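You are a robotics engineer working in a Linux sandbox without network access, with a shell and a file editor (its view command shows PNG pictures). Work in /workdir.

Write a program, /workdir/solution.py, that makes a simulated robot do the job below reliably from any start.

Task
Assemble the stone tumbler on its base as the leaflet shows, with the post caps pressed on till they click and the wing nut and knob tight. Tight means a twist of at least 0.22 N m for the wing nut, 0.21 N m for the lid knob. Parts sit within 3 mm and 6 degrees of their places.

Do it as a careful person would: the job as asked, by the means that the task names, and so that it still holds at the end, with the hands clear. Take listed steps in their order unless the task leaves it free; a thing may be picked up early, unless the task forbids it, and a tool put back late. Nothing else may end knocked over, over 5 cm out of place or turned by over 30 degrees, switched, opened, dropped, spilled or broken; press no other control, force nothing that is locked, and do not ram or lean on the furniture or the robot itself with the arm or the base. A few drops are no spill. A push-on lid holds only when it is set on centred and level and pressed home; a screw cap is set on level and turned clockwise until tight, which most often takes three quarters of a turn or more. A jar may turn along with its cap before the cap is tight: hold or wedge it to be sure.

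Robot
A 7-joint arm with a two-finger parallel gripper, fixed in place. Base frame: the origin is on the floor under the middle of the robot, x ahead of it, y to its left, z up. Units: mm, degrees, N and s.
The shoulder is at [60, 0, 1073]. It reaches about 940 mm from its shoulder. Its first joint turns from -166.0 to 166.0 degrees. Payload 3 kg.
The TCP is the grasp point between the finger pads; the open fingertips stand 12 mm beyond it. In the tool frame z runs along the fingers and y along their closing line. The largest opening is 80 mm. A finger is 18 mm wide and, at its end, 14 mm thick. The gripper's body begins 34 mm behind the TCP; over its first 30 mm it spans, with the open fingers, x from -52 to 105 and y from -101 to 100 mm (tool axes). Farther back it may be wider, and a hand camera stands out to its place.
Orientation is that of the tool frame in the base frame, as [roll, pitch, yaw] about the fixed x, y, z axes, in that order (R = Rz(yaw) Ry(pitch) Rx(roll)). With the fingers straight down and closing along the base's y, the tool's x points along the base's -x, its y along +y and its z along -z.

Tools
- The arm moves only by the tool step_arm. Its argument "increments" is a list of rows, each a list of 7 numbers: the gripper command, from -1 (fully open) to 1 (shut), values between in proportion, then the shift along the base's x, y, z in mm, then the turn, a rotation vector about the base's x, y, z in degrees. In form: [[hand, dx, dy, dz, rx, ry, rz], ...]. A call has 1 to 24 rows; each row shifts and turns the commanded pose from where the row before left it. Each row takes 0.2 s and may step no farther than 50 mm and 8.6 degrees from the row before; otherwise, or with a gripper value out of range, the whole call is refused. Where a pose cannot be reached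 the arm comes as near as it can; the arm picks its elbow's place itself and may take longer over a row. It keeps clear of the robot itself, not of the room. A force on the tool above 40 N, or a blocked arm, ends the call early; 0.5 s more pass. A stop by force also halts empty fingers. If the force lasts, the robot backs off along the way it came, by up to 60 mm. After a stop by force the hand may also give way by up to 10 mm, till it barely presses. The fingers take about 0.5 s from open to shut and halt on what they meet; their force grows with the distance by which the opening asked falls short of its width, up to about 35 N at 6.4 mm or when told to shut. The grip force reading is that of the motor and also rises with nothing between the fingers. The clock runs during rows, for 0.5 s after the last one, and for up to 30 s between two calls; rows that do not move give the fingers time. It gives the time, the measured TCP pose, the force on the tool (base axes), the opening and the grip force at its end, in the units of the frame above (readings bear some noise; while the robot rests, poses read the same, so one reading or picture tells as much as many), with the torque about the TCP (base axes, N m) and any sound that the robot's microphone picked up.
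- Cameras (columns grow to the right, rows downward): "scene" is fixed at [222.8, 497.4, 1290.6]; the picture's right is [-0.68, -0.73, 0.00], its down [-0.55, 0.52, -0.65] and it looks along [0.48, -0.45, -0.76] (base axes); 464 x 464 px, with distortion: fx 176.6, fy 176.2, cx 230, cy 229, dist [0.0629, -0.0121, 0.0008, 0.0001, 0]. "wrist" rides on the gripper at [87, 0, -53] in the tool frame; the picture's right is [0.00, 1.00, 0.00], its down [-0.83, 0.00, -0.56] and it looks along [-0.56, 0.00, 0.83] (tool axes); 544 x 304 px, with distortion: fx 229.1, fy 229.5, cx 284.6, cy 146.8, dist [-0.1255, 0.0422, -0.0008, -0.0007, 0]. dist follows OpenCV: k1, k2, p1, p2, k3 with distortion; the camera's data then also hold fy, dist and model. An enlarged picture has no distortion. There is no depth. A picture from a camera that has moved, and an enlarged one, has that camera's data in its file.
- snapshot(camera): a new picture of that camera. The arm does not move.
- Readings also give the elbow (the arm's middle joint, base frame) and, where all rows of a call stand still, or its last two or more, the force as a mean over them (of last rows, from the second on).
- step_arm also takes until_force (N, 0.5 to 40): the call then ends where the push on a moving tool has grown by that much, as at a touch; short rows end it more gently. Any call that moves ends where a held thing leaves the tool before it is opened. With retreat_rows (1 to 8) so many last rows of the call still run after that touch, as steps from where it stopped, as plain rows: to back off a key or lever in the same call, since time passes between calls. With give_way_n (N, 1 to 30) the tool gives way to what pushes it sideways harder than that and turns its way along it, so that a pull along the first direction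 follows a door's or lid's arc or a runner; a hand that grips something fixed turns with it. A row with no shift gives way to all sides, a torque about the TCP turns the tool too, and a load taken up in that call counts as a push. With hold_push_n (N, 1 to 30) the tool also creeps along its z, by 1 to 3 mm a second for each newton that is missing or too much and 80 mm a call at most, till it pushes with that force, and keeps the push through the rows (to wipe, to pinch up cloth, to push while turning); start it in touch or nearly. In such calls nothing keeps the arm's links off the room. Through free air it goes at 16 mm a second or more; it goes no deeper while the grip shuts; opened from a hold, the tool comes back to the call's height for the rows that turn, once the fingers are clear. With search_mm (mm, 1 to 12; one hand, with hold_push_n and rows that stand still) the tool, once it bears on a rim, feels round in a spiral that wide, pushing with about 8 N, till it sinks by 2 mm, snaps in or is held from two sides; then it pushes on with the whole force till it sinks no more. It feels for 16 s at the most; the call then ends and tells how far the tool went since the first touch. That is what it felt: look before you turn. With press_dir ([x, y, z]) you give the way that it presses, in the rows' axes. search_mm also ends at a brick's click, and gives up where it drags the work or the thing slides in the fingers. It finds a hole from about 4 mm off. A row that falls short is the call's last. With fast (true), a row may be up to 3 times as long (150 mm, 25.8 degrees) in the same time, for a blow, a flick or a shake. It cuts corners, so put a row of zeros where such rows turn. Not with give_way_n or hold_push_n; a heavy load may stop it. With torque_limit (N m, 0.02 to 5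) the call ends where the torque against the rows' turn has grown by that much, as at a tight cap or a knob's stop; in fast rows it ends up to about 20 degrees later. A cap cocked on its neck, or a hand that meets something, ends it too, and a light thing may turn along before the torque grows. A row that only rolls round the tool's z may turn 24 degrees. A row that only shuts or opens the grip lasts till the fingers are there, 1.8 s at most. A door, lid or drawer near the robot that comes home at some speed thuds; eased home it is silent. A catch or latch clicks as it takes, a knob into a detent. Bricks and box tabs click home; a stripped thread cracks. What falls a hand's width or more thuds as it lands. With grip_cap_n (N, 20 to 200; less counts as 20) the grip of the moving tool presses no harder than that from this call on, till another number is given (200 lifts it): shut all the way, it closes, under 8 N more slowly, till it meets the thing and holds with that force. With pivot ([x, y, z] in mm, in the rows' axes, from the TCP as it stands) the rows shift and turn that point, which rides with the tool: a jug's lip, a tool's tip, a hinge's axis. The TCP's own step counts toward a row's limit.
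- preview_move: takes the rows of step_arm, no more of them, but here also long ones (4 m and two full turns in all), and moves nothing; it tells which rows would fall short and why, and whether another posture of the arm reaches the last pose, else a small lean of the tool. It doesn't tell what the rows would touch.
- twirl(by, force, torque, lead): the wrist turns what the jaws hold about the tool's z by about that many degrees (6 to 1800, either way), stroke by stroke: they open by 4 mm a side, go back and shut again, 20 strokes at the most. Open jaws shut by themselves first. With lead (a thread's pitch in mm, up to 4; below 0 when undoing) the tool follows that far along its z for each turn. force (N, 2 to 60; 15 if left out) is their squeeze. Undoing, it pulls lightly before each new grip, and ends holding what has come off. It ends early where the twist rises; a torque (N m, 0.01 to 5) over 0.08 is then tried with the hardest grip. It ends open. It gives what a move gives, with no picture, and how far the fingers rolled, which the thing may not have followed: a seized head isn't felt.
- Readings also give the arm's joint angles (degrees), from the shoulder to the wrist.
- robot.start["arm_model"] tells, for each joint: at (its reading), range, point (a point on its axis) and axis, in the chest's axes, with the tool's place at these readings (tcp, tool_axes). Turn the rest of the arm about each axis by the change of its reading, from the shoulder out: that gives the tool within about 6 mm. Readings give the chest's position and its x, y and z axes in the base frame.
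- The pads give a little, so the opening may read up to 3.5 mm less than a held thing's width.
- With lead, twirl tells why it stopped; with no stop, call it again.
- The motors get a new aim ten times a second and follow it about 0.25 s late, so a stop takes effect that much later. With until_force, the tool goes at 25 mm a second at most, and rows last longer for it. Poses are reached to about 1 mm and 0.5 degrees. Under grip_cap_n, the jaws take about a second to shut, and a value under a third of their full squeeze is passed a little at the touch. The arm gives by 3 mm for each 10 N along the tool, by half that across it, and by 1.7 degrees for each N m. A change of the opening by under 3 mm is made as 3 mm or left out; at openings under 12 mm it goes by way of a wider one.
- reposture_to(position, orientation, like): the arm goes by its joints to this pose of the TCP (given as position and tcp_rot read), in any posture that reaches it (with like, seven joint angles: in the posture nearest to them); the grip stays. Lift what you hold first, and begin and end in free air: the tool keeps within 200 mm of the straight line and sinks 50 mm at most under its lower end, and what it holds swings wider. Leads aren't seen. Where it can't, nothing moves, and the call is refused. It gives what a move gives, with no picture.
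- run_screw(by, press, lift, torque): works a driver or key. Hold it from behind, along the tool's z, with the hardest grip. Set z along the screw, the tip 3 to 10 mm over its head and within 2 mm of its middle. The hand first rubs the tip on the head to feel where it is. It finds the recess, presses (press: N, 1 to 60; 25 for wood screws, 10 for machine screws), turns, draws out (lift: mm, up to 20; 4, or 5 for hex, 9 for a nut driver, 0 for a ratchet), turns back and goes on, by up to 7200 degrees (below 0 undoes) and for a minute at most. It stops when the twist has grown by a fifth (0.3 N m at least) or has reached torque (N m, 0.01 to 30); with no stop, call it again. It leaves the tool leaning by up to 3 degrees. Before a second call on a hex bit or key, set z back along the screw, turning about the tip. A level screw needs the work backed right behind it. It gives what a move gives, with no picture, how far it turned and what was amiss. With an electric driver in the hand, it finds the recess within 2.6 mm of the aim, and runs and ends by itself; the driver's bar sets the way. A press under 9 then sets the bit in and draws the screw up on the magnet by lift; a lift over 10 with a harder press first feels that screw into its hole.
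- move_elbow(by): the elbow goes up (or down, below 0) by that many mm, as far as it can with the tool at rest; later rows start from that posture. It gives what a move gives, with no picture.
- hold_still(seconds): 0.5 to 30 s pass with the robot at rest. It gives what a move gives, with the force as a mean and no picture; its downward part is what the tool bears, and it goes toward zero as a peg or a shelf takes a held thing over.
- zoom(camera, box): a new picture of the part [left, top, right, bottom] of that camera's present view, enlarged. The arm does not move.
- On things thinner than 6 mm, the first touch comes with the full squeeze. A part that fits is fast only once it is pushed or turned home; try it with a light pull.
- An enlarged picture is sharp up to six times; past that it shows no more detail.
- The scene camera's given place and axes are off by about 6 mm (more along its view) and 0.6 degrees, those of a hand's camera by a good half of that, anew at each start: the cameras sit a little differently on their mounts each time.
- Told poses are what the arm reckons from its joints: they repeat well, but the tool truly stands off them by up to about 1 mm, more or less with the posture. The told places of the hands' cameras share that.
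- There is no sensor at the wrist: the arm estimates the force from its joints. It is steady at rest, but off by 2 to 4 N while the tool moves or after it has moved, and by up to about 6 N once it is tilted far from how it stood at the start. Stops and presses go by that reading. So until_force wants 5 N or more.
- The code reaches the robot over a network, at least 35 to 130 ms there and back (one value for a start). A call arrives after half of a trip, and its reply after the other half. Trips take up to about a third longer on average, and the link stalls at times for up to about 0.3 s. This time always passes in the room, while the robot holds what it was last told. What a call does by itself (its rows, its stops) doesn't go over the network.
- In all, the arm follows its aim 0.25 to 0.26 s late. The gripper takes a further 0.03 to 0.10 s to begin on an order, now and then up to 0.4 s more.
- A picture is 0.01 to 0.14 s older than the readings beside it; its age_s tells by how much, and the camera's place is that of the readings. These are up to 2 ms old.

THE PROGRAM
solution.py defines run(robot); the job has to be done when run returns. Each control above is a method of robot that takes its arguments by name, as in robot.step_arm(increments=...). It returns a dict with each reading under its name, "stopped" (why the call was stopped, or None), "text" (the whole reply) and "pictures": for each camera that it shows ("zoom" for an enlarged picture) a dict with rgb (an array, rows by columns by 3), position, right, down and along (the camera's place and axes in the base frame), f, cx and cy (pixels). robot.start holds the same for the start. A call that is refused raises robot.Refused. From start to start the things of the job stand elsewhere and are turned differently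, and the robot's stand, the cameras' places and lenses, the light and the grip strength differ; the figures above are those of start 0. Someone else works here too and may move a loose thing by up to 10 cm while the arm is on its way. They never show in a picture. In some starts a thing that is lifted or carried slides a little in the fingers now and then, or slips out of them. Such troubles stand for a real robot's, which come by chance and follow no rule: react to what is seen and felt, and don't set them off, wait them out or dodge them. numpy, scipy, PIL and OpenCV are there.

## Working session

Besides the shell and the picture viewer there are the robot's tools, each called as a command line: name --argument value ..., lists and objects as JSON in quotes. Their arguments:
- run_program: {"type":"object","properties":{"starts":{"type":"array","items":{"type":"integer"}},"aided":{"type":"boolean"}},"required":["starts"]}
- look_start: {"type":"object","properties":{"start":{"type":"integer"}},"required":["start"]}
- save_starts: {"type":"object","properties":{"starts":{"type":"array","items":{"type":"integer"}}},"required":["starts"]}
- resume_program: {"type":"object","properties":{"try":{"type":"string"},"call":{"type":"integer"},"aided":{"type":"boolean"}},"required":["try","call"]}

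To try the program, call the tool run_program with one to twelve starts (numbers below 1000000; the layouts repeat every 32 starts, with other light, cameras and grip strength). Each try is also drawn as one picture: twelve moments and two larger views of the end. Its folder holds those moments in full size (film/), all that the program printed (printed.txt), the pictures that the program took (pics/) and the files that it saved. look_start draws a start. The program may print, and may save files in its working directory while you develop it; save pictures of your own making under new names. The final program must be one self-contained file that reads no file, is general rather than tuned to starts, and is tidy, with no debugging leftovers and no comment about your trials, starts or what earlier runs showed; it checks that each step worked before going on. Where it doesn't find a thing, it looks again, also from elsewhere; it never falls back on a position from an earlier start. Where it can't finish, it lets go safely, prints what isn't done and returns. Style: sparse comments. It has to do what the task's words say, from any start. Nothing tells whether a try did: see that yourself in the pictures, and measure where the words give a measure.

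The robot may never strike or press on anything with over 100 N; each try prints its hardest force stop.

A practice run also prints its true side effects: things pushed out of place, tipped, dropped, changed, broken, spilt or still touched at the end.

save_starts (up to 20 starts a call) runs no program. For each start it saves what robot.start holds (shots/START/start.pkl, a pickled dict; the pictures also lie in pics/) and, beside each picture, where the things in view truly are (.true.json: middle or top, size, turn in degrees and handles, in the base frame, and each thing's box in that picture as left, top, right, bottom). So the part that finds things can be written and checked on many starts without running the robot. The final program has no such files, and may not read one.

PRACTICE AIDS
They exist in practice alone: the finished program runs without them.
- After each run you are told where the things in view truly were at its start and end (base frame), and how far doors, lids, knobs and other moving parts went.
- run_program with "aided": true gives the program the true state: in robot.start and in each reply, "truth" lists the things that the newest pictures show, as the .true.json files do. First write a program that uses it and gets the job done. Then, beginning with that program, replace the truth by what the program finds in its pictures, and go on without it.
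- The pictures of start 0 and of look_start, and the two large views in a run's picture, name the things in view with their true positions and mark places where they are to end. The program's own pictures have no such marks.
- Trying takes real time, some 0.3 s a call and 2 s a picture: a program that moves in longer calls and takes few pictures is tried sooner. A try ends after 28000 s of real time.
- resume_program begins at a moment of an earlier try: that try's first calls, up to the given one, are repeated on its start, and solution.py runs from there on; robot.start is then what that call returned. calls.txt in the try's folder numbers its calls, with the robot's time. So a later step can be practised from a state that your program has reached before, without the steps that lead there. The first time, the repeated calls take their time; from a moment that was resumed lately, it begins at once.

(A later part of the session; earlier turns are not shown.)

run_program --starts '[133,134,135]'

```text
start 133: the program ran to its end; ended at 1412 s after 725 calls; force stops 0; side effects: none; picture: runs/074_start133/film.png
truly, at the start (base frame, mm): drive coupling middle [775.0, 210.0, 746.0], turned 96.0 degrees; coil spring middle [501.0, 362.0, 747.0], turned -132.0 degrees; coil spring middle [741.0, 254.0, 747.0], turned -86.0 degrees; coil spring middle [684.0, 109.0, 747.0], turned -136.0 degrees; coil spring middle [727.0, 196.0, 747.0], turned -52.0 degrees; bowl platform middle [645.0, -65.0, 794.0], turned 176.0 degrees; bowl cushion middle [513.0, -31.0, 735.0], turned 5.0 degrees; tumbler bowl middle [693.0, 411.0, 767.0], turned 65.0 degrees; steel spacer middle [499.0, 84.0, 735.0], turned -111.0 degrees; bowl lid middle [452.0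, 556.0, 744.0], turned -98.0 degrees; nylon washer middle [415.0, 318.0, 735.0], turned -85.0 degrees; post cap middle [558.0, 350.0, 740.0], turned 46.0 degrees; post cap middle [410.0, 197.0, 740.0], turned 161.0 degrees; post cap middle [458.0, 229.0, 740.0], turned -144.0 degrees; post cap middle [398.0, 19.0, 740.0], turned -121.0 degrees; wing nut middle [437.0, -52.0, 739.0], turned -147.0 degrees
truly, at the end (base frame, mm): coil spring middle [649.0, 174.0, 797.0], turned -137.0 degrees; coil spring middle [547.0, 174.0, 797.0], turned -102.0 degrees; bowl platform middle [598.0, 225.0, 878.0], turned 179.0 degrees; tumbler bowl middle [598.0, 224.0, 866.0], turned 57.0 degrees; bowl lid middle [597.0, 225.0, 912.0], turned -98.0 degrees; nylon washer middle [598.0, 225.0, 931.0], turned -135.0 degrees; post cap middle [648.0, 175.0, 829.0], turned -74.0 degrees; post cap middle [548.0, 175.0, 829.0], turned 152.0 degrees; post cap middle [548.0, 275.0, 830.0], turned -154.0 degrees; post cap middle [648.0, 275.0, 829.0], turned -121.0 degrees; lid knob middle [598.0, 225.0, 945.0], turned 174.0 degrees
Setback: the spring is not where it was seen.
The tumbler is assembled.

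start 134: the program ran to its end; ended at 1837 s after 903 calls; force stops 0; side effects: none; picture: runs/074_start134/film.png
truly, at the start (base frame, mm): drive coupling middle [538.0, 363.0, 746.0], turned -7.0 degrees; coil spring middle [818.0, 343.0, 747.0], turned -180.0 degrees; coil spring middle [786.0, 285.0, 747.0], turned 41.0 degrees; coil spring middle [571.0, 434.0, 747.0], turned -128.0 degrees; coil spring middle [578.0, 199.0, 747.0], turned 9.0 degrees; bowl platform middle [746.0, 77.0, 794.0], turned 102.0 degrees; bowl cushion middle [534.0, 82.0, 735.0], turned -102.0 degrees; tumbler bowl middle [683.0, 585.0, 767.0], turned -90.0 degrees; steel spacer middle [628.0, 162.0, 735.0], turned -60.0 degrees; bowl lid middle [498.0, 657.0, 744.0], turned -12.0 degrees; nylon washer middle [526.0, 153.0, 735.0], turned 151.0 degrees; post cap middle [530.0, 467.0, 740.0], turned 8.0 degrees; post cap middle [524.0, 287.0, 740.0], turned -48.0 degrees; post cap middle [482.0, 19.0, 740.0], turned 66.0 degrees; post cap middle [606.0, 78.0, 740.0], turned -171.0 degrees; wing nut middle [444.0, 205.0, 739.0], turned -35.0 degrees
truly, at the end (base frame, mm): coil spring middle [597.0, 276.0, 797.0], turned 129.0 degrees; coil spring middle [700.0, 275.0, 797.0], turned -127.0 degrees; bowl platform middle [648.0, 325.0, 878.0], turned 90.0 degrees; tumbler bowl middle [648.0, 325.0, 866.0], turned -104.0 degrees; bowl lid middle [649.0, 325.0, 912.0], turned -11.0 degrees; nylon washer middle [649.0, 325.0, 931.0], turned 162.0 degrees; post cap middle [698.0, 275.0, 830.0], turned 66.0 degrees; post cap middle [598.0, 275.0, 829.0], turned -154.0 degrees; lid knob middle [648.0, 325.0, 945.0], turned -81.0 degrees
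Setback: the arm stopped on its way: stopped in row 5: the held thing left the tool; the commanded pose is now the measured one.
Setback: the arm stopped on its way: stopped in row 16: the held thing left the tool; the commanded pose is now the measured one.
Setback: the coupling had fallen over.
Setback: the arm stopped on its way: stopped in row 5: the held thing left the tool; the commanded pose is now the measured one.
Setback: the cap is not where it was seen.
The tumbler is assembled.

start 135: the program ran to its end; ended at 1409 s after 748 calls; force stops 0; side effects: none; picture: runs/074_start135/film.png
truly, at the start (base frame, mm): drive coupling middle [471.0, 246.0, 746.0], turned 28.0 degrees; coil spring middle [438.0, 397.0, 747.0], turned 167.0 degrees; coil spring middle [720.0, 455.0, 747.0], turned -171.0 degrees; coil spring middle [749.0, 307.0, 747.0], turned -162.0 degrees; coil spring middle [498.0, 439.0, 747.0], turned -92.0 degrees; bowl platform middle [643.0, 132.0, 794.0], turned -87.0 degrees; bowl cushion middle [499.0, 67.0, 735.0], turned 162.0 degrees; tumbler bowl middle [646.0, 621.0, 767.0], turned -100.0 degrees; steel spacer middle [482.0, 133.0, 735.0], turned -2.0 degrees; bowl lid middle [424.0, 595.0, 744.0], turned -149.0 degrees; nylon washer middle [486.0, 187.0, 735.0], turned 28.0 degrees; post cap middle [721.0, 498.0, 740.0], turned 70.0 degrees; post cap middle [427.0, 129.0, 740.0], turned -106.0 degrees; post cap middle [695.0, 244.0, 740.0], turned -174.0 degrees; wing nut middle [359.0, 343.0, 739.0], turned -61.0 degrees; lid knob middle [427.0, 325.0, 739.0], turned 67.0 degrees
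truly, at the end (base frame, mm): coil spring middle [547.0, 324.0, 797.0], turned 168.0 degrees; coil spring middle [650.0, 325.0, 797.0], turned -132.0 degrees; bowl platform middle [598.0, 375.0, 878.0], turned -90.0 degrees; tumbler bowl middle [598.0, 374.0, 866.0], turned -115.0 degrees; bowl lid middle [598.0, 374.0, 912.0], turned -149.0 degrees; nylon washer middle [598.0, 374.0, 931.0], turned 18.0 degrees; post cap middle [648.0, 325.0, 829.0], turned -116.0 degrees; post cap middle [548.0, 325.0, 830.0], turned -174.0 degrees; lid knob middle [598.0, 375.0, 945.0], turned -82.0 degrees
The tumbler is assembled.
```

```bash
cd /workdir; cat endview.py; python3 endview.py 074
```

```text
import sys,glob
from PIL import Image
ds=[d for a in sys.argv[1:] for d in sorted(glob.glob(f'runs/{a}*'))]
W=Image.new('RGB',(1280+700,400*len(ds)))
for i,d in enumerate(ds):
    W.paste(Image.open(d+'/film.png').crop((0,600,1280,1000)),(0,400*i))
    W.paste(Image.open(max(glob.glob(d+'/pics/*_zoom.png'),key=lambda f:int(f.split('/')[-1].split('_')[0]))).convert('RGB').resize((700,391)),(1280,400*i))
W.save('v.png')
```

View /workdir/v.png

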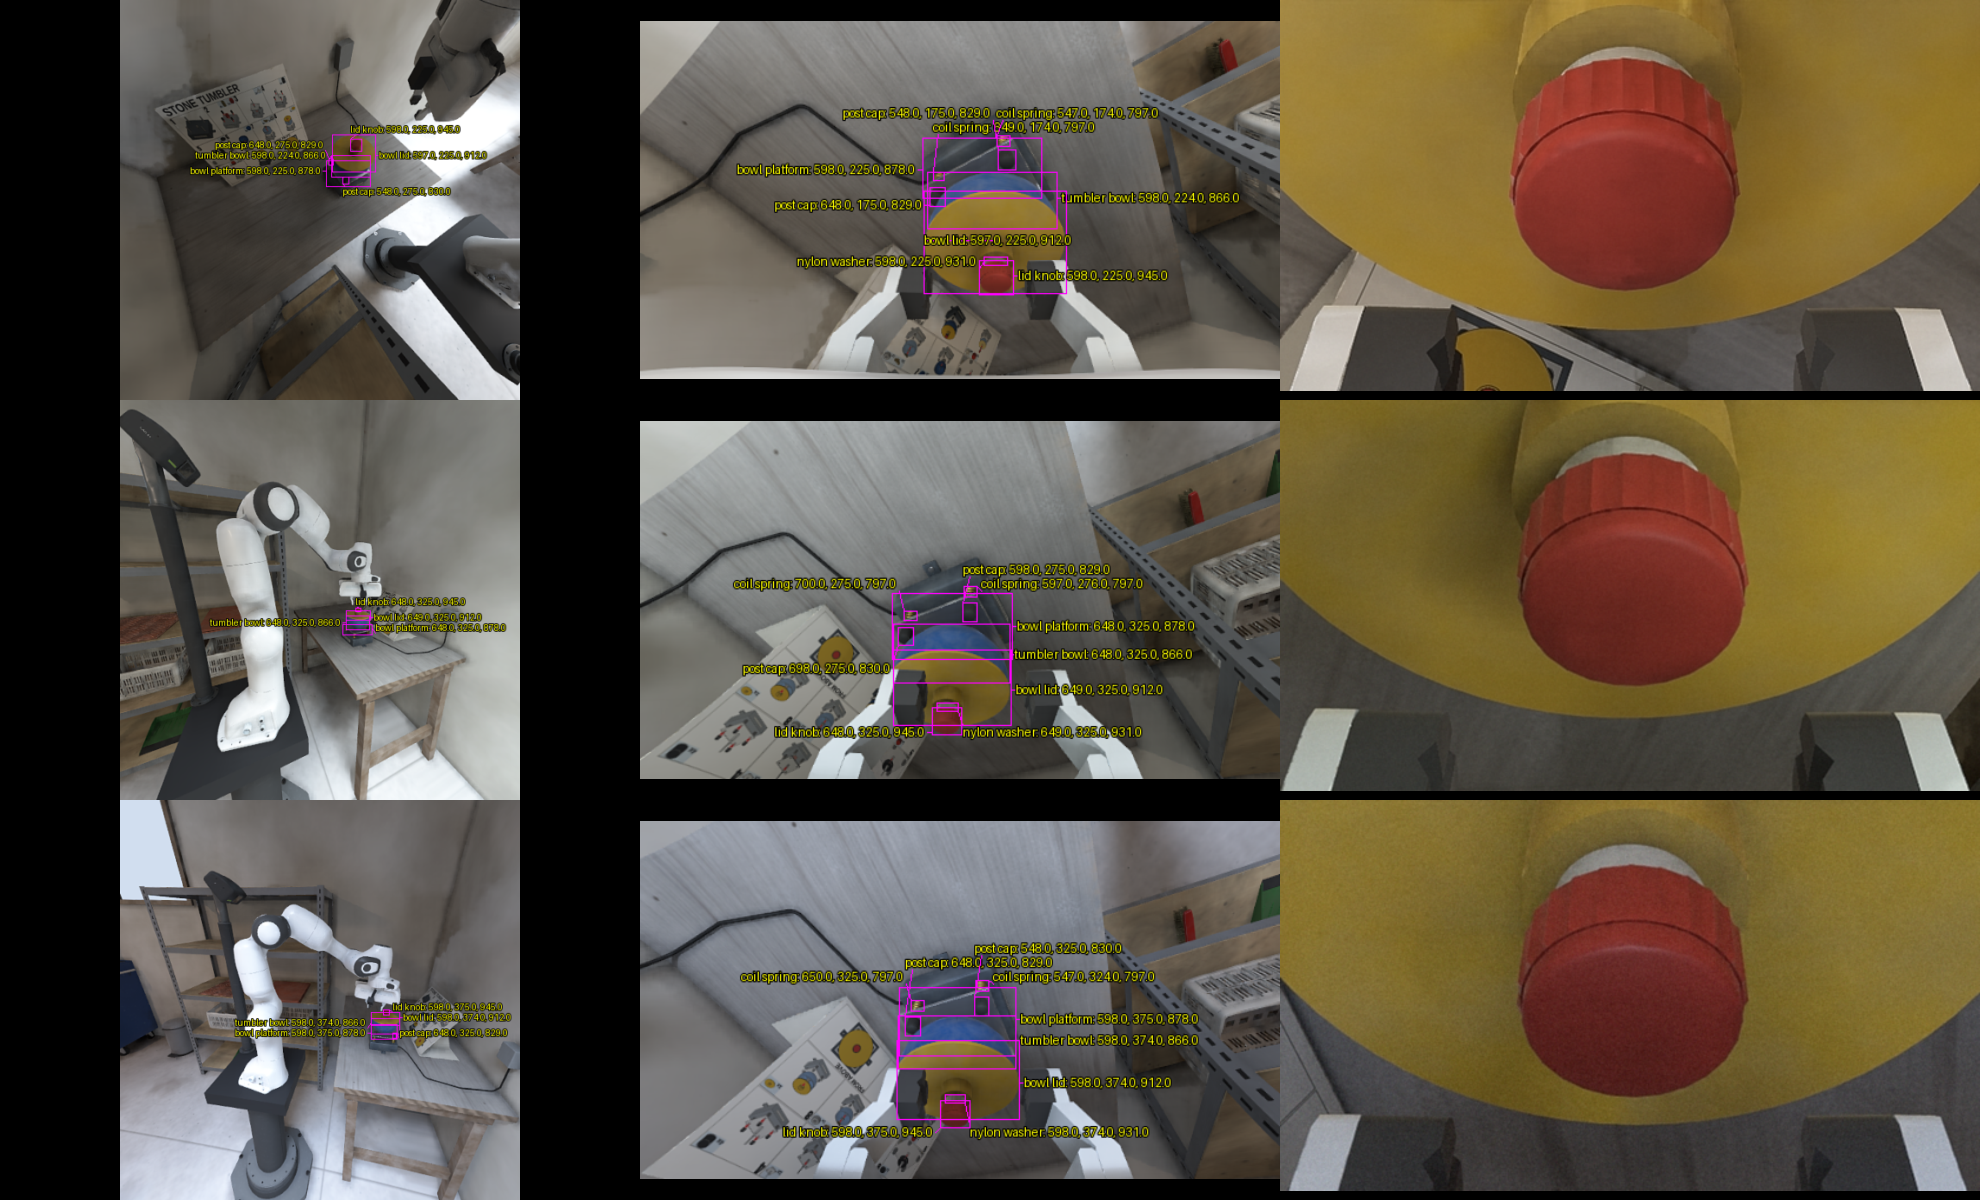

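```bash
cd /workdir; ls runs/074_start133/; ls runs/074_start133/pics/*.png | xargs -n1 basename | head -70 | tr '\n' ' '; echo; cat mont.py; grep -n "not where it was seen" -B25 -A10 final.py | head -120
```

```text
calls.txt
film
film.png
pics
printed.txt
solution.py
000_scene.png 000_wrist.png 001_zoom.png 002_zoom.png 003_zoom.png 007_wrist.png 010_zoom.png 012_zoom.png 015_zoom.png 017_zoom.png 020_zoom.png 022_zoom.png 024_zoom.png 027_zoom.png 031_wrist.png 033_wrist.png 036_wrist.png 038_wrist.png 042_wrist.png 044_wrist.png 047_wrist.png 049_wrist.png 052_zoom.png 054_zoom.png 062_zoom.png 065_zoom.png 073_zoom.png 076_zoom.png 079_zoom.png 083_zoom.png 086_zoom.png 096_zoom.png 100_zoom.png 102_zoom.png 107_wrist.png 109_wrist.png 111_wrist.png 113_wrist.png 117_wrist.png 119_wrist.png 121_wrist.png 123_wrist.png 126_zoom.png 128_zoom.png 131_zoom.png 135_zoom.png 137_zoom.png 145_zoom.png 147_zoom.png 158_zoom.png 161_zoom.png 163_zoom.png 169_zoom.png 174_zoom.png 180_zoom.png 183_zoom.png 185_zoom.png 189_zoom.png 192_zoom.png 199_zoom.png 204_zoom.png 206_zoom.png 211_zoom.png 213_zoom.png 222_zoom.png 225_zoom.png 227_zoom.png 232_zoom.png 234_zoom.png 244_zoom.png 
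import sys, numpy as np
from PIL import Image, ImageDraw
def mont(files, cols=3, w=600, out='/workdir/v.png', gam=True):
    ims=[]
    for f in files:
        im=Image.open(f).convert('RGB') if isinstance(f,str) else Image.fromarray(f)
        if gam:
            a=np.asarray(im).astype(float)/255
            a=(a/max(np.percentile(a,99.5),0.05)).clip(0,1)**0.8
            im=Image.fromarray((a*255).astype('uint8'))
        im=im.resize((w,int(w*im.height/im.width)),Image.LANCZOS)
        if isinstance(f,str): ImageDraw.Draw(im).text((4,4),f.split('/')[-1],fill=(255,0,0))
        ims.append(im)
    rows=[ims[i:i+cols] for i in range(0,len(ims),cols)]
    H=sum(max(i.height for i in r) for r in rows)
    W=Image.new('RGB',(w*min(cols,len(ims)),H)); y=0
    for r in rows:
        for k,i in enumerate(r): W.paste(i,(k*w,y))
        y+=max(i.height for i in r)
    W.save(out)
if __name__=='__main__':
    mont(sys.argv[3:],int(sys.argv[1]),int(sys.argv[2]))
1618-        pose = identify(part.form, part.pose, [view], blockers, reach, 1.0)[0]
1619-        pose, score, _ = identify(part.form, pose, [view], blockers, 1.0, 0.5)
1620-        freedom = (2, 2, 0, 0, 0, 3 * bool(LOOKS[part.form].period))
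1621-        fit = Fit(part.shape, pose, [view], freedom, blockers=blockers, reach=0.8)
1622-        return fit.pose, view, score
1623-
1624-    def approach(self, grasp):
1625-        """Brings the hand over the part, measuring it from two sides on the way."""
1626-        part = grasp.part
1627-        height = 45 + 0.6 * part.size
1628-        hover = raised(part.pose @ grasp.tool, height)
1629-        yaw = self.sideways(hover)
1630-        asides = [*(frame(*part.pose[:3, 3], share * wrap(yaw - yaw_of(hover))) @ frame(*-part.pose[:3, 3]) @ hover
1631-                    for share in (1, 0.5, 0)), *(hand_pose(hover[:3, 3], yaw, tilt) for tilt in (0, 20, -15))]
1632-        asides = np.array([raised(tool, max(self.clearance(tool, hover) - tool[2, 3], 0)) for tool in asides])
1633-        self.travel(asides[(self.bench.strain(asides) + (0, 2, 6, 0.1, 0.3, 0.5)).argmin()], grasp.hold.opening)
1634-        first = self.sight_loose(part, 6)
1635-        if first[2] > 0.3:
1636-            part.pose = first[0]
1637-        self.travel(raised(part.pose @ grasp.tool, height), down=height)
1638-        pose, view, score = self.sight_loose(part, 4)
1639-        if score < 0.3:
1640-            self.mirages.append((part.kind, part.pose))
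1641-            if part.fallen:
1642-                self.bench.loose.remove(part)
1643:            raise Trouble(f'the {part.kind} is not where it was seen')
1644-        agreed = first[2] > 0.3 and apart(first[0], pose) < 4
1645-        part.pose = crossing([first[0], pose], [first[1], view]) if agreed else pose
1646-
1647-    def sight_load(self, slide):
1648-        """Where the held part seems to be in the tool's frame, up to `slide` lower than before; None if unclear."""
1649-        part, held = self.load.part, self.load.seen
1650-        view = self.arm.zoom(part.bounds(self.arm.pose @ held, 8))
1651-        pivot = frame(*view.tool[:3, 3], yaw_of(view.tool))
1652-
1653-        def slid(z, swing=0):xargs: basename: terminated by signal 13
```

run_program --starts '[136,137,138,139]'

```text
start 136: the program ran to its end; ended at 1396 s after 719 calls; force stops 0; side effects: none; picture: runs/075_start136/film.png
truly, at the start (base frame, mm): drive coupling middle [581.0, 450.0, 746.0], turned -153.0 degrees; coil spring middle [455.0, 466.0, 747.0], turned 21.0 degrees; coil spring middle [439.0, 190.0, 747.0], turned -179.0 degrees; coil spring middle [722.0, 418.0, 747.0], turned -170.0 degrees; coil spring middle [403.0, 31.0, 747.0], turned 55.0 degrees; bowl platform middle [670.0, 98.0, 794.0], turned 26.0 degrees; bowl cushion middle [523.0, 125.0, 735.0], turned 118.0 degrees; tumbler bowl middle [649.0, 667.0, 767.0], turned 151.0 degrees; steel spacer middle [489.0, 27.0, 735.0], turned -114.0 degrees; bowl lid middle [410.0, 625.0, 744.0], turned 166.0 degrees; nylon washer middle [440.0, -15.0, 735.0], turned 79.0 degrees; post cap middle [414.0, 352.0, 740.0], turned -22.0 degrees; post cap middle [620.0, 523.0, 740.0],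 turned 102.0 degrees; post cap middle [456.0, 324.0, 740.0], turned 177.0 degrees; post cap middle [721.0, 298.0, 740.0], turned 171.0 degrees; wing nut middle [416.0, 134.0, 739.0], turned 100.0 degrees
truly, at the end (base frame, mm): coil spring middle [649.0, 274.0, 797.0], turned 22.0 degrees; coil spring middle [548.0, 274.0, 797.0], turned -174.0 degrees; bowl platform middle [598.0, 325.0, 878.0], turned 1.0 degrees; tumbler bowl middle [598.0, 324.0, 866.0], turned 129.0 degrees; bowl lid middle [597.0, 324.0, 912.0], turned 168.0 degrees; nylon washer middle [597.0, 324.0, 931.0], turned 99.0 degrees; post cap middle [648.0, 275.0, 829.0], turned 132.0 degrees; post cap middle [548.0, 275.0, 829.0], turned -171.0 degrees; lid knob middle [598.0, 325.0, 945.0], turned 88.0 degrees
The tumbler is assembled.

start 137: the program ran to its end; ended at 1514 s after 803 calls; force stops 0; side effects: none; picture: runs/075_start137/film.png
truly, at the start (base frame, mm): drive coupling middle [295.0, 412.0, 746.0], turned -101.0 degrees; coil spring middle [415.0, 452.0, 747.0], turned -10.0 degrees; coil spring middle [472.0, 517.0, 747.0], turned 24.0 degrees; coil spring middle [430.0, 645.0, 747.0], turned -152.0 degrees; coil spring middle [319.0, 297.0, 747.0], turned -78.0 degrees; bowl platform middle [573.0, 447.0, 794.0], turned -34.0 degrees; bowl cushion middle [399.0, 725.0, 735.0], turned -145.0 degrees; tumbler bowl middle [191.0, 837.0, 767.0], turned -119.0 degrees; steel spacer middle [261.0, 369.0, 735.0], turned -36.0 degrees; bowl lid middle [40.0, 679.0, 744.0], turned 24.0 degrees; nylon washer middle [429.0, 293.0, 735.0], turned 35.0 degrees; post cap middle [128.0, 568.0, 740.0], turned -145.0 degrees; post cap middle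 [194.0, 476.0, 740.0], turned 28.0 degrees; post cap middle [350.0, 437.0, 740.0], turned 127.0 degrees; post cap middle [293.0, 334.0, 740.0], turned -93.0 degrees; wing nut middle [452.0, 356.0, 739.0], turned 85.0 degrees
truly, at the end (base frame, mm): coil spring middle [336.0, 510.0, 797.0], turned -17.0 degrees; coil spring middle [407.0, 583.0, 797.0], turned -156.0 degrees; bowl platform middle [334.0, 582.0, 878.0], turned -44.0 degrees; tumbler bowl middle [335.0, 581.0, 866.0], turned -127.0 degrees; bowl lid middle [334.0, 582.0, 912.0], turned 34.0 degrees; nylon washer middle [334.0, 581.0, 931.0], turned 57.0 degrees; post cap middle [264.0, 582.0, 829.0], turned 68.0 degrees; post cap middle [334.0, 511.0, 829.0], turned 115.0 degrees; post cap middle [405.0, 582.0, 829.0], turned -133.0 degrees; lid knob middle [334.0, 582.0, 945.0], turned -148.0 degrees
Setback: the arm stopped on its way: stopped in row 4: the held thing left the tool; the commanded pose is now the measured one.
Setback: the arm stopped on its way: stopped in row 5: the held thing left the tool; the commanded pose is now the measured one.
Setback: the arm stopped on its way: stopped in row 6: the held thing left the tool; the commanded pose is now the measured one.
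The tumbler is assembled.

start 138: the program ran to its end; ended at 1371 s after 738 calls; force stops 0; side effects: none; picture: runs/075_start138/film.png
truly, at the start (base frame, mm): drive coupling middle [693.0, 199.0, 746.0], turned -80.0 degrees; coil spring middle [491.0, 114.0, 747.0], turned -135.0 degrees; coil spring middle [648.0, 444.0, 747.0], turned 172.0 degrees; coil spring middle [763.0, 307.0, 747.0], turned -166.0 degrees; coil spring middle [482.0, 326.0, 747.0], turned -103.0 degrees; bowl platform middle [719.0, 56.0, 794.0], turned -78.0 degrees; bowl cushion middle [558.0, 113.0, 735.0], turned -79.0 degrees; tumbler bowl middle [706.0, 558.0, 767.0], turned -84.0 degrees; steel spacer middle [420.0, 491.0, 735.0], turned -3.0 degrees; bowl lid middle [507.0, 656.0, 744.0], turned -171.0 degrees; nylon washer middle [432.0, 225.0, 735.0], turned -141.0 degrees; post cap middle [469.0, 373.0, 740.0], turned 128.0 degrees; post cap middle [548.0, 309.0, 740.0], turned 5.0 degrees; post cap middle [785.0, 365.0, 740.0], turned 42.0 degrees; post cap middle [803.0, 271.0, 740.0], turned 108.0 degrees; wing nut middle [529.0, 429.0, 739.0], turned 100.0 degrees
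truly, at the end (base frame, mm): coil spring middle [598.0, 274.0, 797.0], turned -135.0 degrees; coil spring middle [700.0, 276.0, 797.0], turned 164.0 degrees; bowl platform middle [648.0, 325.0, 878.0], turned -89.0 degrees; tumbler bowl middle [648.0, 326.0, 866.0], turned -77.0 degrees; bowl lid middle [649.0, 325.0, 912.0], turned -168.0 degrees; nylon washer middle [649.0, 325.0, 931.0], turned -138.0 degrees; post cap middle [598.0, 275.0, 830.0], turned 108.0 degrees; post cap middle [598.0, 375.0, 830.0], turned -5.0 degrees; post cap middle [698.0, 275.0, 829.0], turned -18.0 degrees; lid knob middle [648.0, 325.0, 945.0], turned 69.0 degrees
The tumbler is assembled.

start 139: the program ran to its end; ended at 1515 s after 762 calls; force stops 0; side effects: none; picture: runs/075_start139/film.png
truly, at the start (base frame, mm): drive coupling middle [568.0, 192.0, 746.0], turned -17.0 degrees; coil spring middle [514.0, 172.0, 747.0], turned -77.0 degrees; coil spring middle [547.0, 5.0, 747.0], turned 42.0 degrees; coil spring middle [478.0, 8.0, 747.0], turned 34.0 degrees; bowl platform middle [776.0, -16.0, 794.0], turned 172.0 degrees; bowl cushion middle [611.0, 8.0, 735.0], turned -88.0 degrees; tumbler bowl middle [768.0, 483.0, 767.0], turned 68.0 degrees; steel spacer middle [656.0, 168.0, 735.0], turned -125.0 degrees; bowl lid middle [549.0, 524.0, 744.0], turned -84.0 degrees; nylon washer middle [754.0, 128.0, 735.0], turned 64.0 degrees; post cap middle [597.0, 118.0, 740.0], turned 103.0 degrees; post cap middle [641.0, 115.0, 740.0], turned 126.0 degrees; post cap middle [571.0, -51.0, 740.0], turned -30.0 degrees; post cap middle [798.0, 165.0, 740.0], turned -88.0 degrees; wing nut middle [532.0, 265.0, 739.0], turned -70.0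 degrees; lid knob middle [809.0, 99.0, 739.0], turned 7.0 degrees
truly, at the end (base frame, mm): coil spring middle [647.0, 224.0, 797.0], turned -77.0 degrees; coil spring middle [750.0, 225.0, 797.0], turned 33.0 degrees; bowl platform middle [698.0, 275.0, 878.0], turned -179.0 degrees; tumbler bowl middle [697.0, 275.0, 866.0], turned -37.0 degrees; bowl lid middle [698.0, 275.0, 912.0], turned -81.0 degrees; nylon washer middle [698.0, 275.0, 931.0], turned 74.0 degrees; post cap middle [748.0, 225.0, 830.0], turned 117.0 degrees; post cap middle [648.0, 325.0, 829.0], turned 165.0 degrees; post cap middle [648.0, 225.0, 829.0], turned -87.0 degrees; lid knob middle [698.0, 275.0, 945.0], turned -25.0 degrees
Setback: the arm stopped on its way: stopped in row 6: the held thing left the tool; the commanded pose is now the measured one.
Setback: the coupling slid in the fingers.
The tumbler is assembled.
```

```bash
cd /workdir; cmp solution.py final.py && echo same; python3 endview.py 075
```

```text
same
```

View /workdir/v.png

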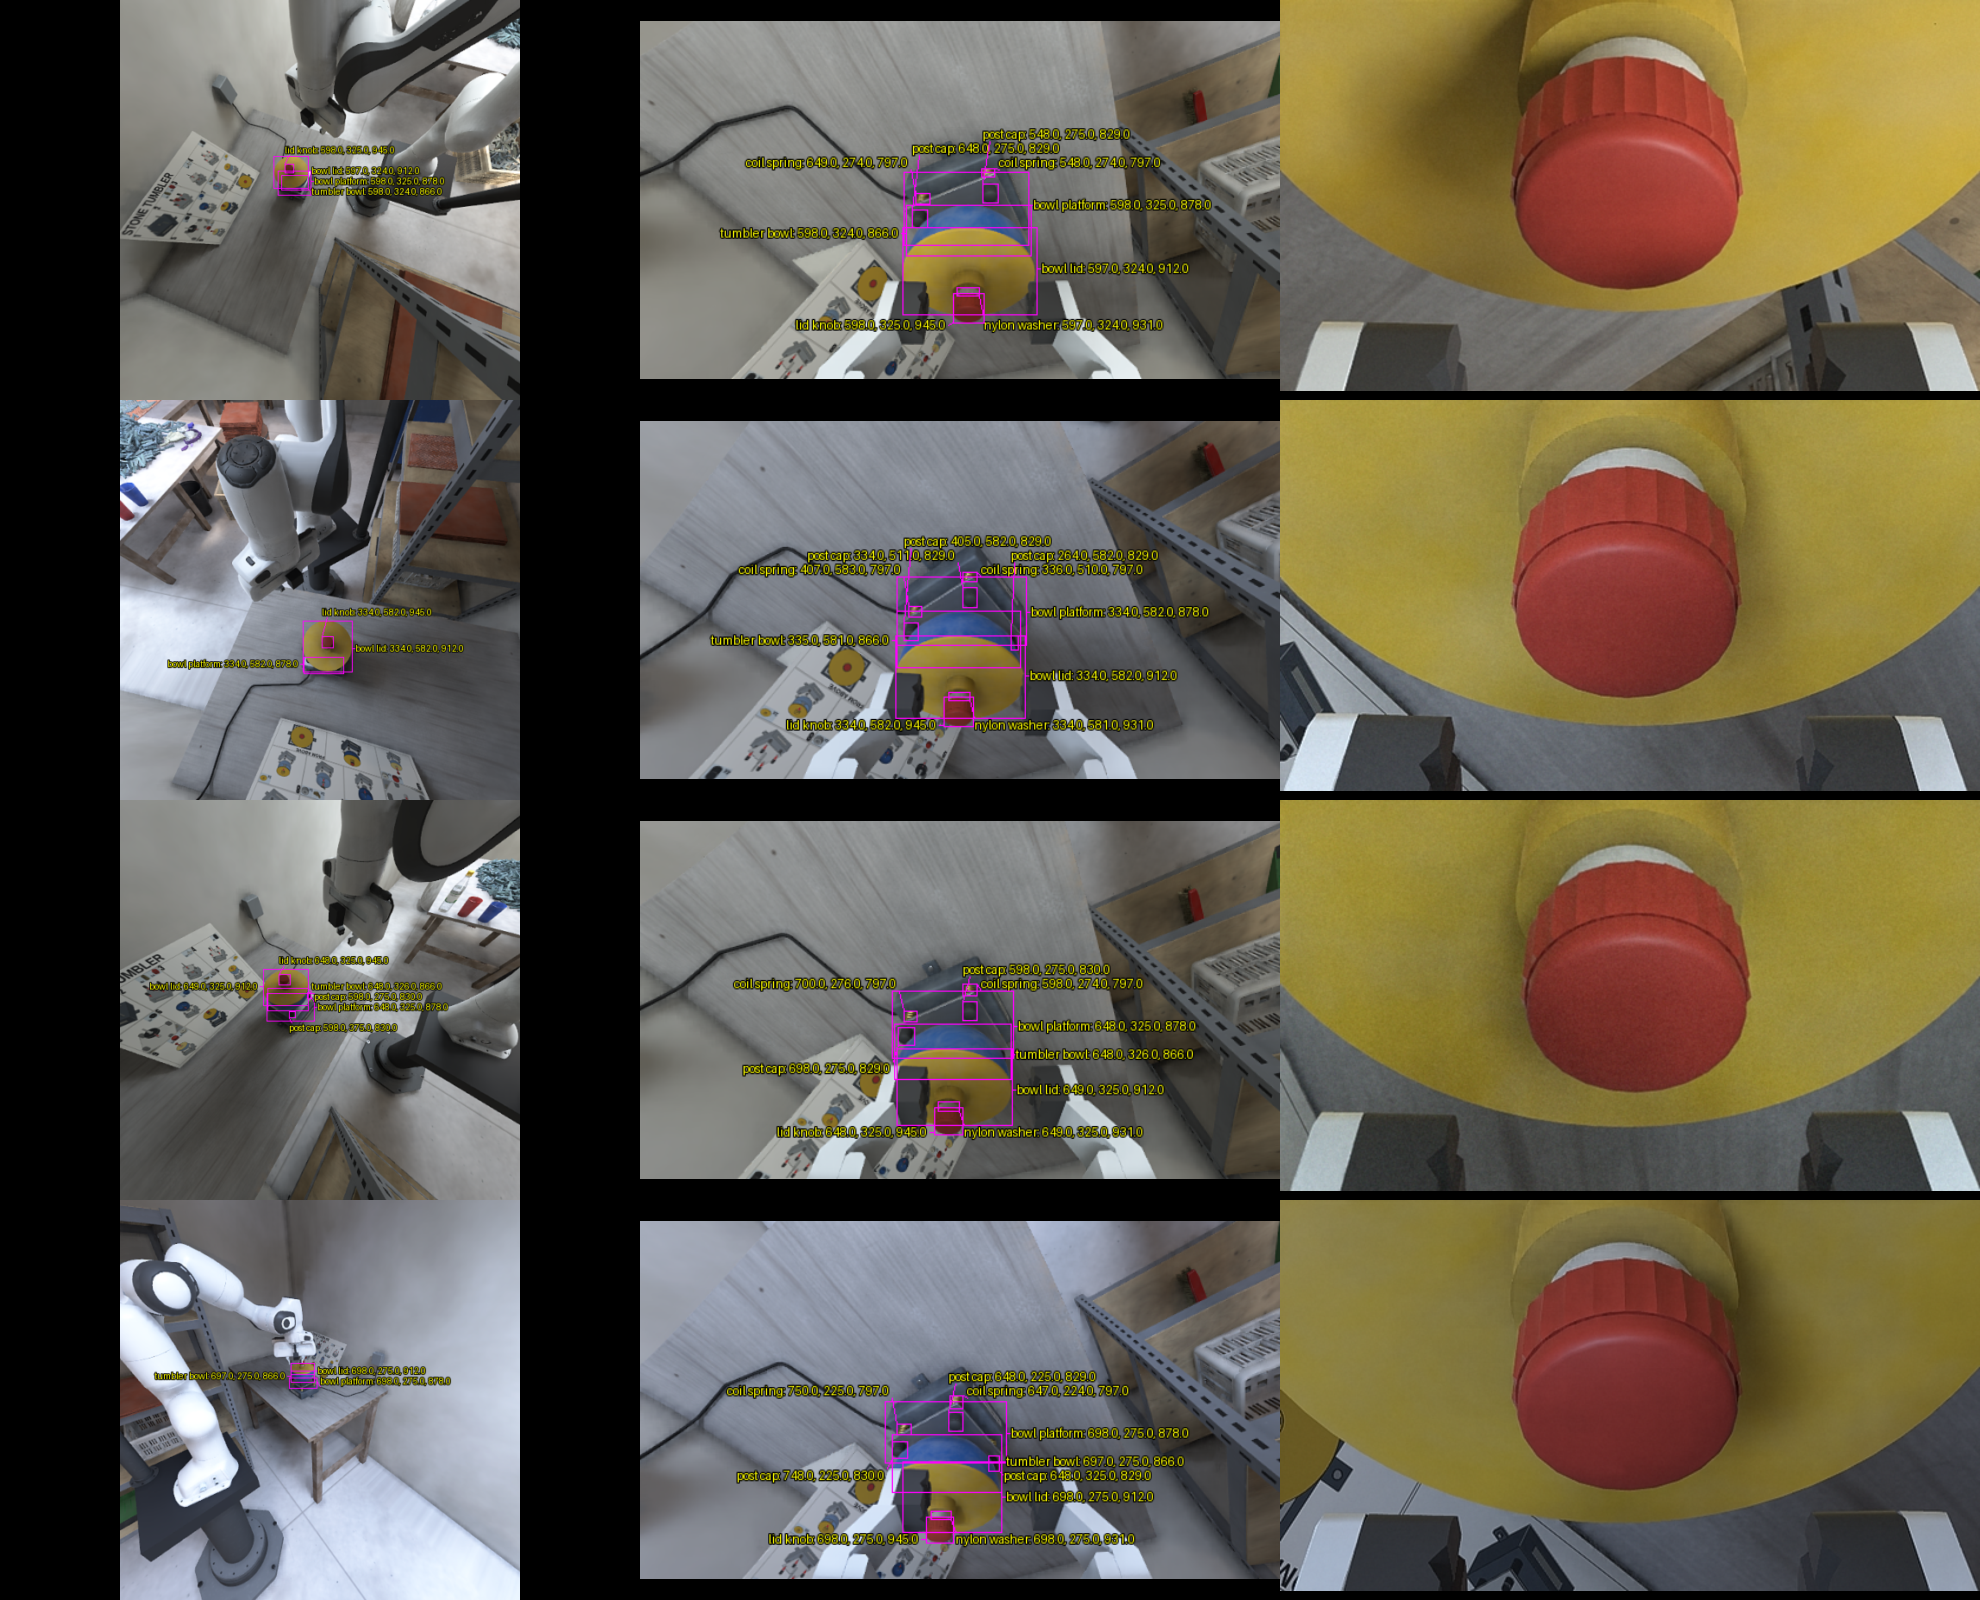

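```bash
cd /workdir; head -5 runs/075_start139/calls.txt | cut -c1-300; echo ...; tail -25 runs/075_start139/calls.txt | cut -c1-260; echo; for d in runs/073* runs/074* runs/075*; do echo $d $(grep -ci click $d/calls.txt) $(grep -ci thud $d/calls.txt) $(grep -ci crack $d/calls.txt); cat $d/printed.txt | cut -c1-110; done; grep -n "click" final.py; python3 mont.py 3 600 runs/073_start130/pics/{073,076,079}_zoom.png runs/074_start133/pics/{096,100,102}_zoom.png
```

```text
1 1.1 s zoom
2 1.9 s zoom
3 2.4 s zoom
4 5.7 s step_arm
5 9.2 s step_arm
...
738 1361.8 s step_arm
739 1362.0 s zoom
740 1363.7 s step_arm
741 1365.8 s reposture_to
742 1366.8 s reposture_to
743 1372.4 s step_arm
744 1372.5 s zoom
745 1373.8 s step_arm
746 1376.2 s step_arm
747 1377.3 s step_arm
748 1378.7 s step_arm
749 1378.8 s zoom
750 1383.5 s step_arm
751 1383.6 s zoom
752 1385.4 s step_arm
753 1386.5 s step_arm
754 1387.5 s step_arm
755 1388.5 s step_arm
756 1391.0 s step_arm
757 1453.4 s twirl
758 1508.4 s twirl
759 1509.9 s step_arm
760 1511.5 s step_arm
761 1511.7 s zoom
762 1514.8 s step_arm

runs/073_start130 0 0 0
Setback: the spring is not where it was seen.
The tumbler is assembled.
runs/073_start131 0 0 0
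The tumbler is assembled.
runs/073_start132 0 0 0
Setback: the arm stopped on its way: stopped in row 15: the held thing left the tool; the commanded pose is no
The tumbler is assembled.
runs/074_start133 0 0 0
Setback: the spring is not where it was seen.
The tumbler is assembled.
runs/074_start134 0 0 0
Setback: the arm stopped on its way: stopped in row 5: the held thing left the tool; the commanded pose is now
Setback: the arm stopped on its way: stopped in row 16: the held thing left the tool; the commanded pose is no
Setback: the coupling had fallen over.
Setback: the arm stopped on its way: stopped in row 5: the held thing left the tool; the commanded pose is now
Setback: the cap is not where it was seen.
The tumbler is assembled.
runs/074_start135 0 0 0
The tumbler is assembled.
runs/075_start136 0 0 0
The tumbler is assembled.
runs/075_start137 0 0 0
Setback: the arm stopped on its way: stopped in row 4: the held thing left the tool; the commanded pose is now
Setback: the arm stopped on its way: stopped in row 5: the held thing left the tool; the commanded pose is now
Setback: the arm stopped on its way: stopped in row 6: the held thing left the tool; the commanded pose is now
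The tumbler is assembled.
runs/075_start138 0 0 0
The tumbler is assembled.
runs/075_start139 0 0 0
Setback: the arm stopped on its way: stopped in row 6: the held thing left the tool; the commanded pose is now
Setback: the coupling slid in the fingers.
The tumbler is assembled.
1809:        """Presses down, harder and harder, till a cap clicks."""
1828:            raise Trouble('a cap does not click')
```

View /workdir/v.png

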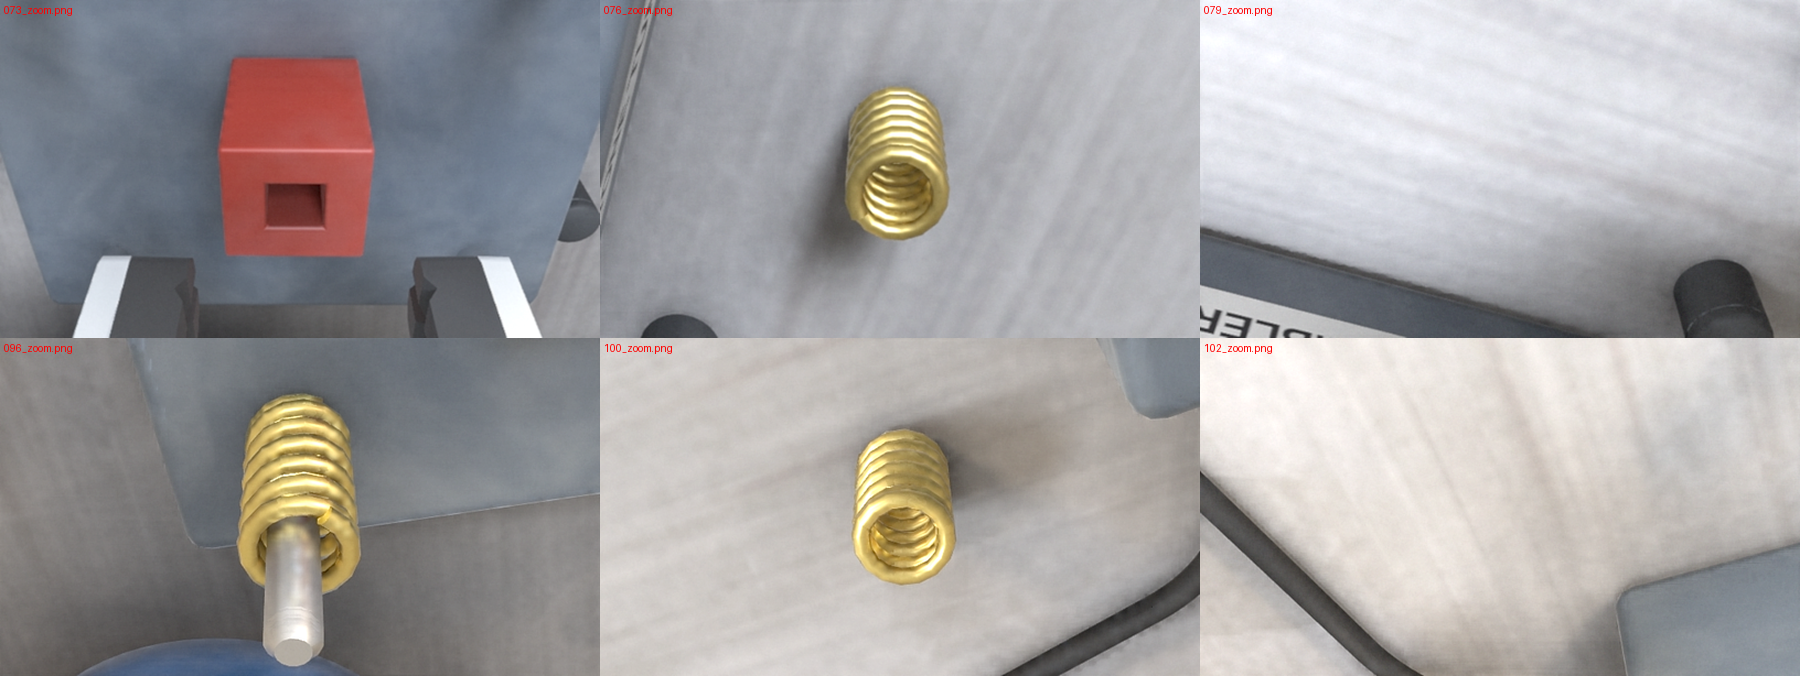

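```bash
cd /workdir; sed -n 1805,1982p solution.py; echo ------; grep -nE "open\(|truth|pickle|#DBG|imwrite|\.save\(|^import|^from" solution.py; grep -c "#" solution.py; python3 -m py_compile solution.py && echo compiles; for d in runs/073* runs/074* runs/075*; do cmp -s $d/solution.py solution.py && echo "$d same file"; done
```

```text
    # ------------------------------------------------------------ making fast

    def press_home(self):
        """Presses down, harder and harder, till a cap clicks."""
        arm = self.arm
        calm = arm.force[2]
        while 'snap' not in arm.heard and arm.force[2] - calm < 28 and arm.aim[2, 3] > arm.point[2] - 22:
            if not arm.follow([raised(arm.aim, -2)], 1):
                break
        arm.move(raised(arm.aim, arm.point[2] - arm.aim[2, 3]), step=3, rest=0)
        return 'snap' in arm.heard

    def press_cap(self, cap):
        """Presses a cap home with the shut fingertips."""
        arm, home = self.arm, apply(cap.pose, (0, 0, cap.height + 12))
        tools = np.array([hand_pose(home, yaw) for yaw in YAWS])
        tool = tools[(self.bench.terrain(cap.pose, self.bench.parts(cap)).rate(raised(tools, 1), 0)[0]).argmin()]
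        self.travel(raised(tool, 12), 0.1)
        arm.heard = ''
        arm.move(raised(tool, -1), step=1.5, until_force=7)
        cap.fast = self.press_home() or arm.point[2] < home[2] + 0.8
        if not cap.fast:
            raise Trouble('a cap does not click')

    def sight_nut(self, nut):
        blockers = self.bench.solids(self.bench.parts(nut))
        view = self.arm.zoom(nut.bounds(nut.pose, 8))
        matches = [best_match(nut.shape, [nut.pose @ frame(0, y, z, turn + yaw) for y in span(1, 1) for z in span(2, 1)
                                          for yaw in span(30, 3)], [view], blockers) for turn in (0, -60, 60)]
        pose, score = max(matches, key=lambda match: match[1])
        if score < 0.2:
            raise Trouble('the wing nut cannot be made out on the rod')
        nut.pose = frame(*nut.pose[:2, 3], pose[2, 3], heading(pose[:2, 0]))

    def tighten_nut(self, nut):
        """Grips the nut between its wings, with the hand leaning past the rod, and turns it half a turn at a time.

        The hand gives way sideways, since a push on the rod would lever the caps off. The twist that the arm reckons
        is too rough to go by; but from about 0.45 N m on the wings prise the shut fingers apart.
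        """
        arm, bench = self.arm, self.bench
        self.measure_rod()
        nut.pose = frame(*(bench.rod - nut.pose)[:2, 3]) @ nut.pose
        centre, give = apply(bench.rod, (0, 0, NUT_SEAT)), np.zeros(2)

        def wrench(yaw, dz=0.0):
            return frame(*centre + (*give, dz), yaw) @ NUT_GRIP

        def orbit(stop, dz=0.0):
            start = unwound(yaw_of(arm.aim), centre)
            return [wrench(yaw, dz) for yaw in np.linspace(start, stop, int(abs(stop - start) / 8.4) + 2)[1:]]

        toward = azimuth(centre)
        end = toward - (90 if overreach(wrench(toward + 180)[None]) else 5)
        for stroke in range(26):
            yaw = end + 27 + (heading(nut.pose[:2, 0]) - end - 27) % 180
            if not stroke:
                self.travel(wrench(yaw, 25), 28)
            elif not arm.follow(orbit(yaw, 25), 2):
                raise Trouble('the hand cannot get round the rod')
            self.sight_nut(nut)
            miss = wrap(heading(nut.pose[:2, 0]) - yaw, 180)
            if abs(miss) > 25 or yaw + miss > end + 214:
                continue
            yaw += miss - 8
            arm.go(wrench(yaw, 20), rest=0)
            if not arm.creep(wrench(yaw), 8):
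                raise Trouble('something is in the way of the fingers at the wing nut')
            calm = arm.force
            arm.open_to(0)
            if not 14 < arm.gap < 23:
                arm.open_to(28)
                raise Trouble('the fingers did not close on the wing nut')
            gaps, height = [arm.gap], nut.pose[2, 3] - centre[2]
            while yaw > end + 5 and len(gaps) < 30 and gaps[-1] < min(gaps) + PRISED:
                give[:] = 0.92 * give + 0.06 * (arm.force - calm)[:2]
                arm.follow(orbit(max(yaw - (25 if height > 1.2 else 12), end)), 2, until_force=9)
                gaps.append(arm.gap)
                yaw = unwound(yaw_of(arm.aim), centre)
            arm.open_to(28)
            yaw += 12
            arm.go(wrench(yaw), wrench(yaw, 25), rest=0)
            nut.pose = frame(*nut.pose[:3, 3], yaw + 6)
            if gaps[-1] >= min(gaps) + PRISED:
                if height > 3:
                    raise Trouble('the wing nut binds above its seat')
                nut.fast = True
                return
        raise Trouble('the wing nut does not get tight')

    def twirl(self, knob):
        arm = self.arm
        for _ in range(4):
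            arm.use('twirl', by=1800, force=15, torque=KNOB_TORQUE, lead=1)
            if 'torque asked' in str(arm.stopped):
                knob.fast = True
                knob.pose[2, 3] = self.bench.base[2, 3] + KNOB_SEAT
                return

    def tighten_knob(self, knob):
        """Takes hold of the knob anew and turns it on."""
        tool = hand_pose(apply(knob.pose, (0, 0, 14)), azimuth(knob.pose[:3, 3]) + 45)
        self.travel(tool, 45)
        self.arm.settle(tool, 0.3)
        self.twirl(knob)
        self.arm.open_to(45)
        if not knob.fast:
            raise Trouble('the knob does not get tight')

    # ------------------------------------------------------------ the whole

    def let_go(self):
        """Frees the hand after a setback; what it still holds goes back onto the table."""
        arm = self.arm
        if 'blocked' in str(arm.stopped):
            arm.use('move_elbow', by=300)
        if self.load and arm.gap > 2.5:
            for seat in list(self.bench.free_spots(self.load.part))[:4]:
                with suppress(Trouble):
                    if self.load and arm.gap > 2.5:
                        self.put(seat)
        if self.load:
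            arm.open_to(self.load.opening)
            self.load = None
        arm.move(raised(arm.pose, max(self.clearance(arm.pose) - arm.point[2], 0)))

    def undone(self):
        steps, fitted = (self.bench.steps, self.bench.fitted) if self.bench else (STEPS, [])
        return ([f'make the {part.kind} fast' for part in fitted if not part.fast] +
                [f'fit the {seat.kind}' for step in steps for seat in step])

    def advance(self):
        """Does the next thing that is due."""
        if 'pop' in self.arm.heard and 'fit the bowl' in self.undone():
            self.arm.heard = ''
            for part in self.bench.fitted:
                part.fast = part.kind != 'cap'
        for part in self.bench.fitted:
            if not part.fast:
                return {'cap': self.press_cap, 'nut': self.tighten_nut, 'knob': self.tighten_knob}[part.kind](part)
        grasp = self.bench.next_grasp()
        if grasp.seat.guide > POST_TOP:
            self.measure_rod()
        self.take(grasp)
        self.put(grasp.seat)
        if grasp.seat.tilt is not None:
            self.bench.loose.remove(grasp.part)
            raise Trouble(f'the {grasp.part.kind} had fallen over')

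    def assemble(self):
        """Works on until the job is done, or until a dozen setbacks in a row have brought it no further."""
        setbacks = Counter()
        while max(setbacks.values(), default=0) < 12:
            try:
                if not self.bench:
                    self.measure_base()
                if self.bench.steps:
                    self.take_stock(sum(setbacks.values()))
                while self.undone():
                    self.advance()
                return
            except (Trouble, self.robot.Refused) as trouble:
                print(f'Setback: {trouble}.')
                setbacks[tuple(self.undone())] += 1
                with suppress(Trouble, self.robot.Refused):
                    if self.bench:
                        self.let_go()


def run(robot):
    job = Job(robot)
    job.assemble()
    if job.bench:
        with suppress(Trouble):
            job.travel(job.hub())
    undone = job.undone() + ['press a cap on again'] * ('pop' in job.arm.heard)
    print(f'Not done: {"; ".join(undone)}.' if undone else 'The tumbler is assembled.')
------
2:from collections import Counter
3:from contextlib import suppress
4:from functools import cache, cached_property, reduce
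5:from itertools import product
6:from typing import NamedTuple
8:import cv2
9:import numpy as np
10:from scipy.optimize import least_squares
11:from scipy.spatial import ConvexHull, KDTree
12:from scipy.spatial.transform import Rotation
14
compiles
runs/073_start130 same file
runs/073_start131 same file
runs/073_start132 same file
runs/074_start133 same file
runs/074_start134 same file
runs/074_start135 same file
runs/075_start136 same file
runs/075_start137 same file
runs/075_start138 same file
runs/075_start139 same file
```

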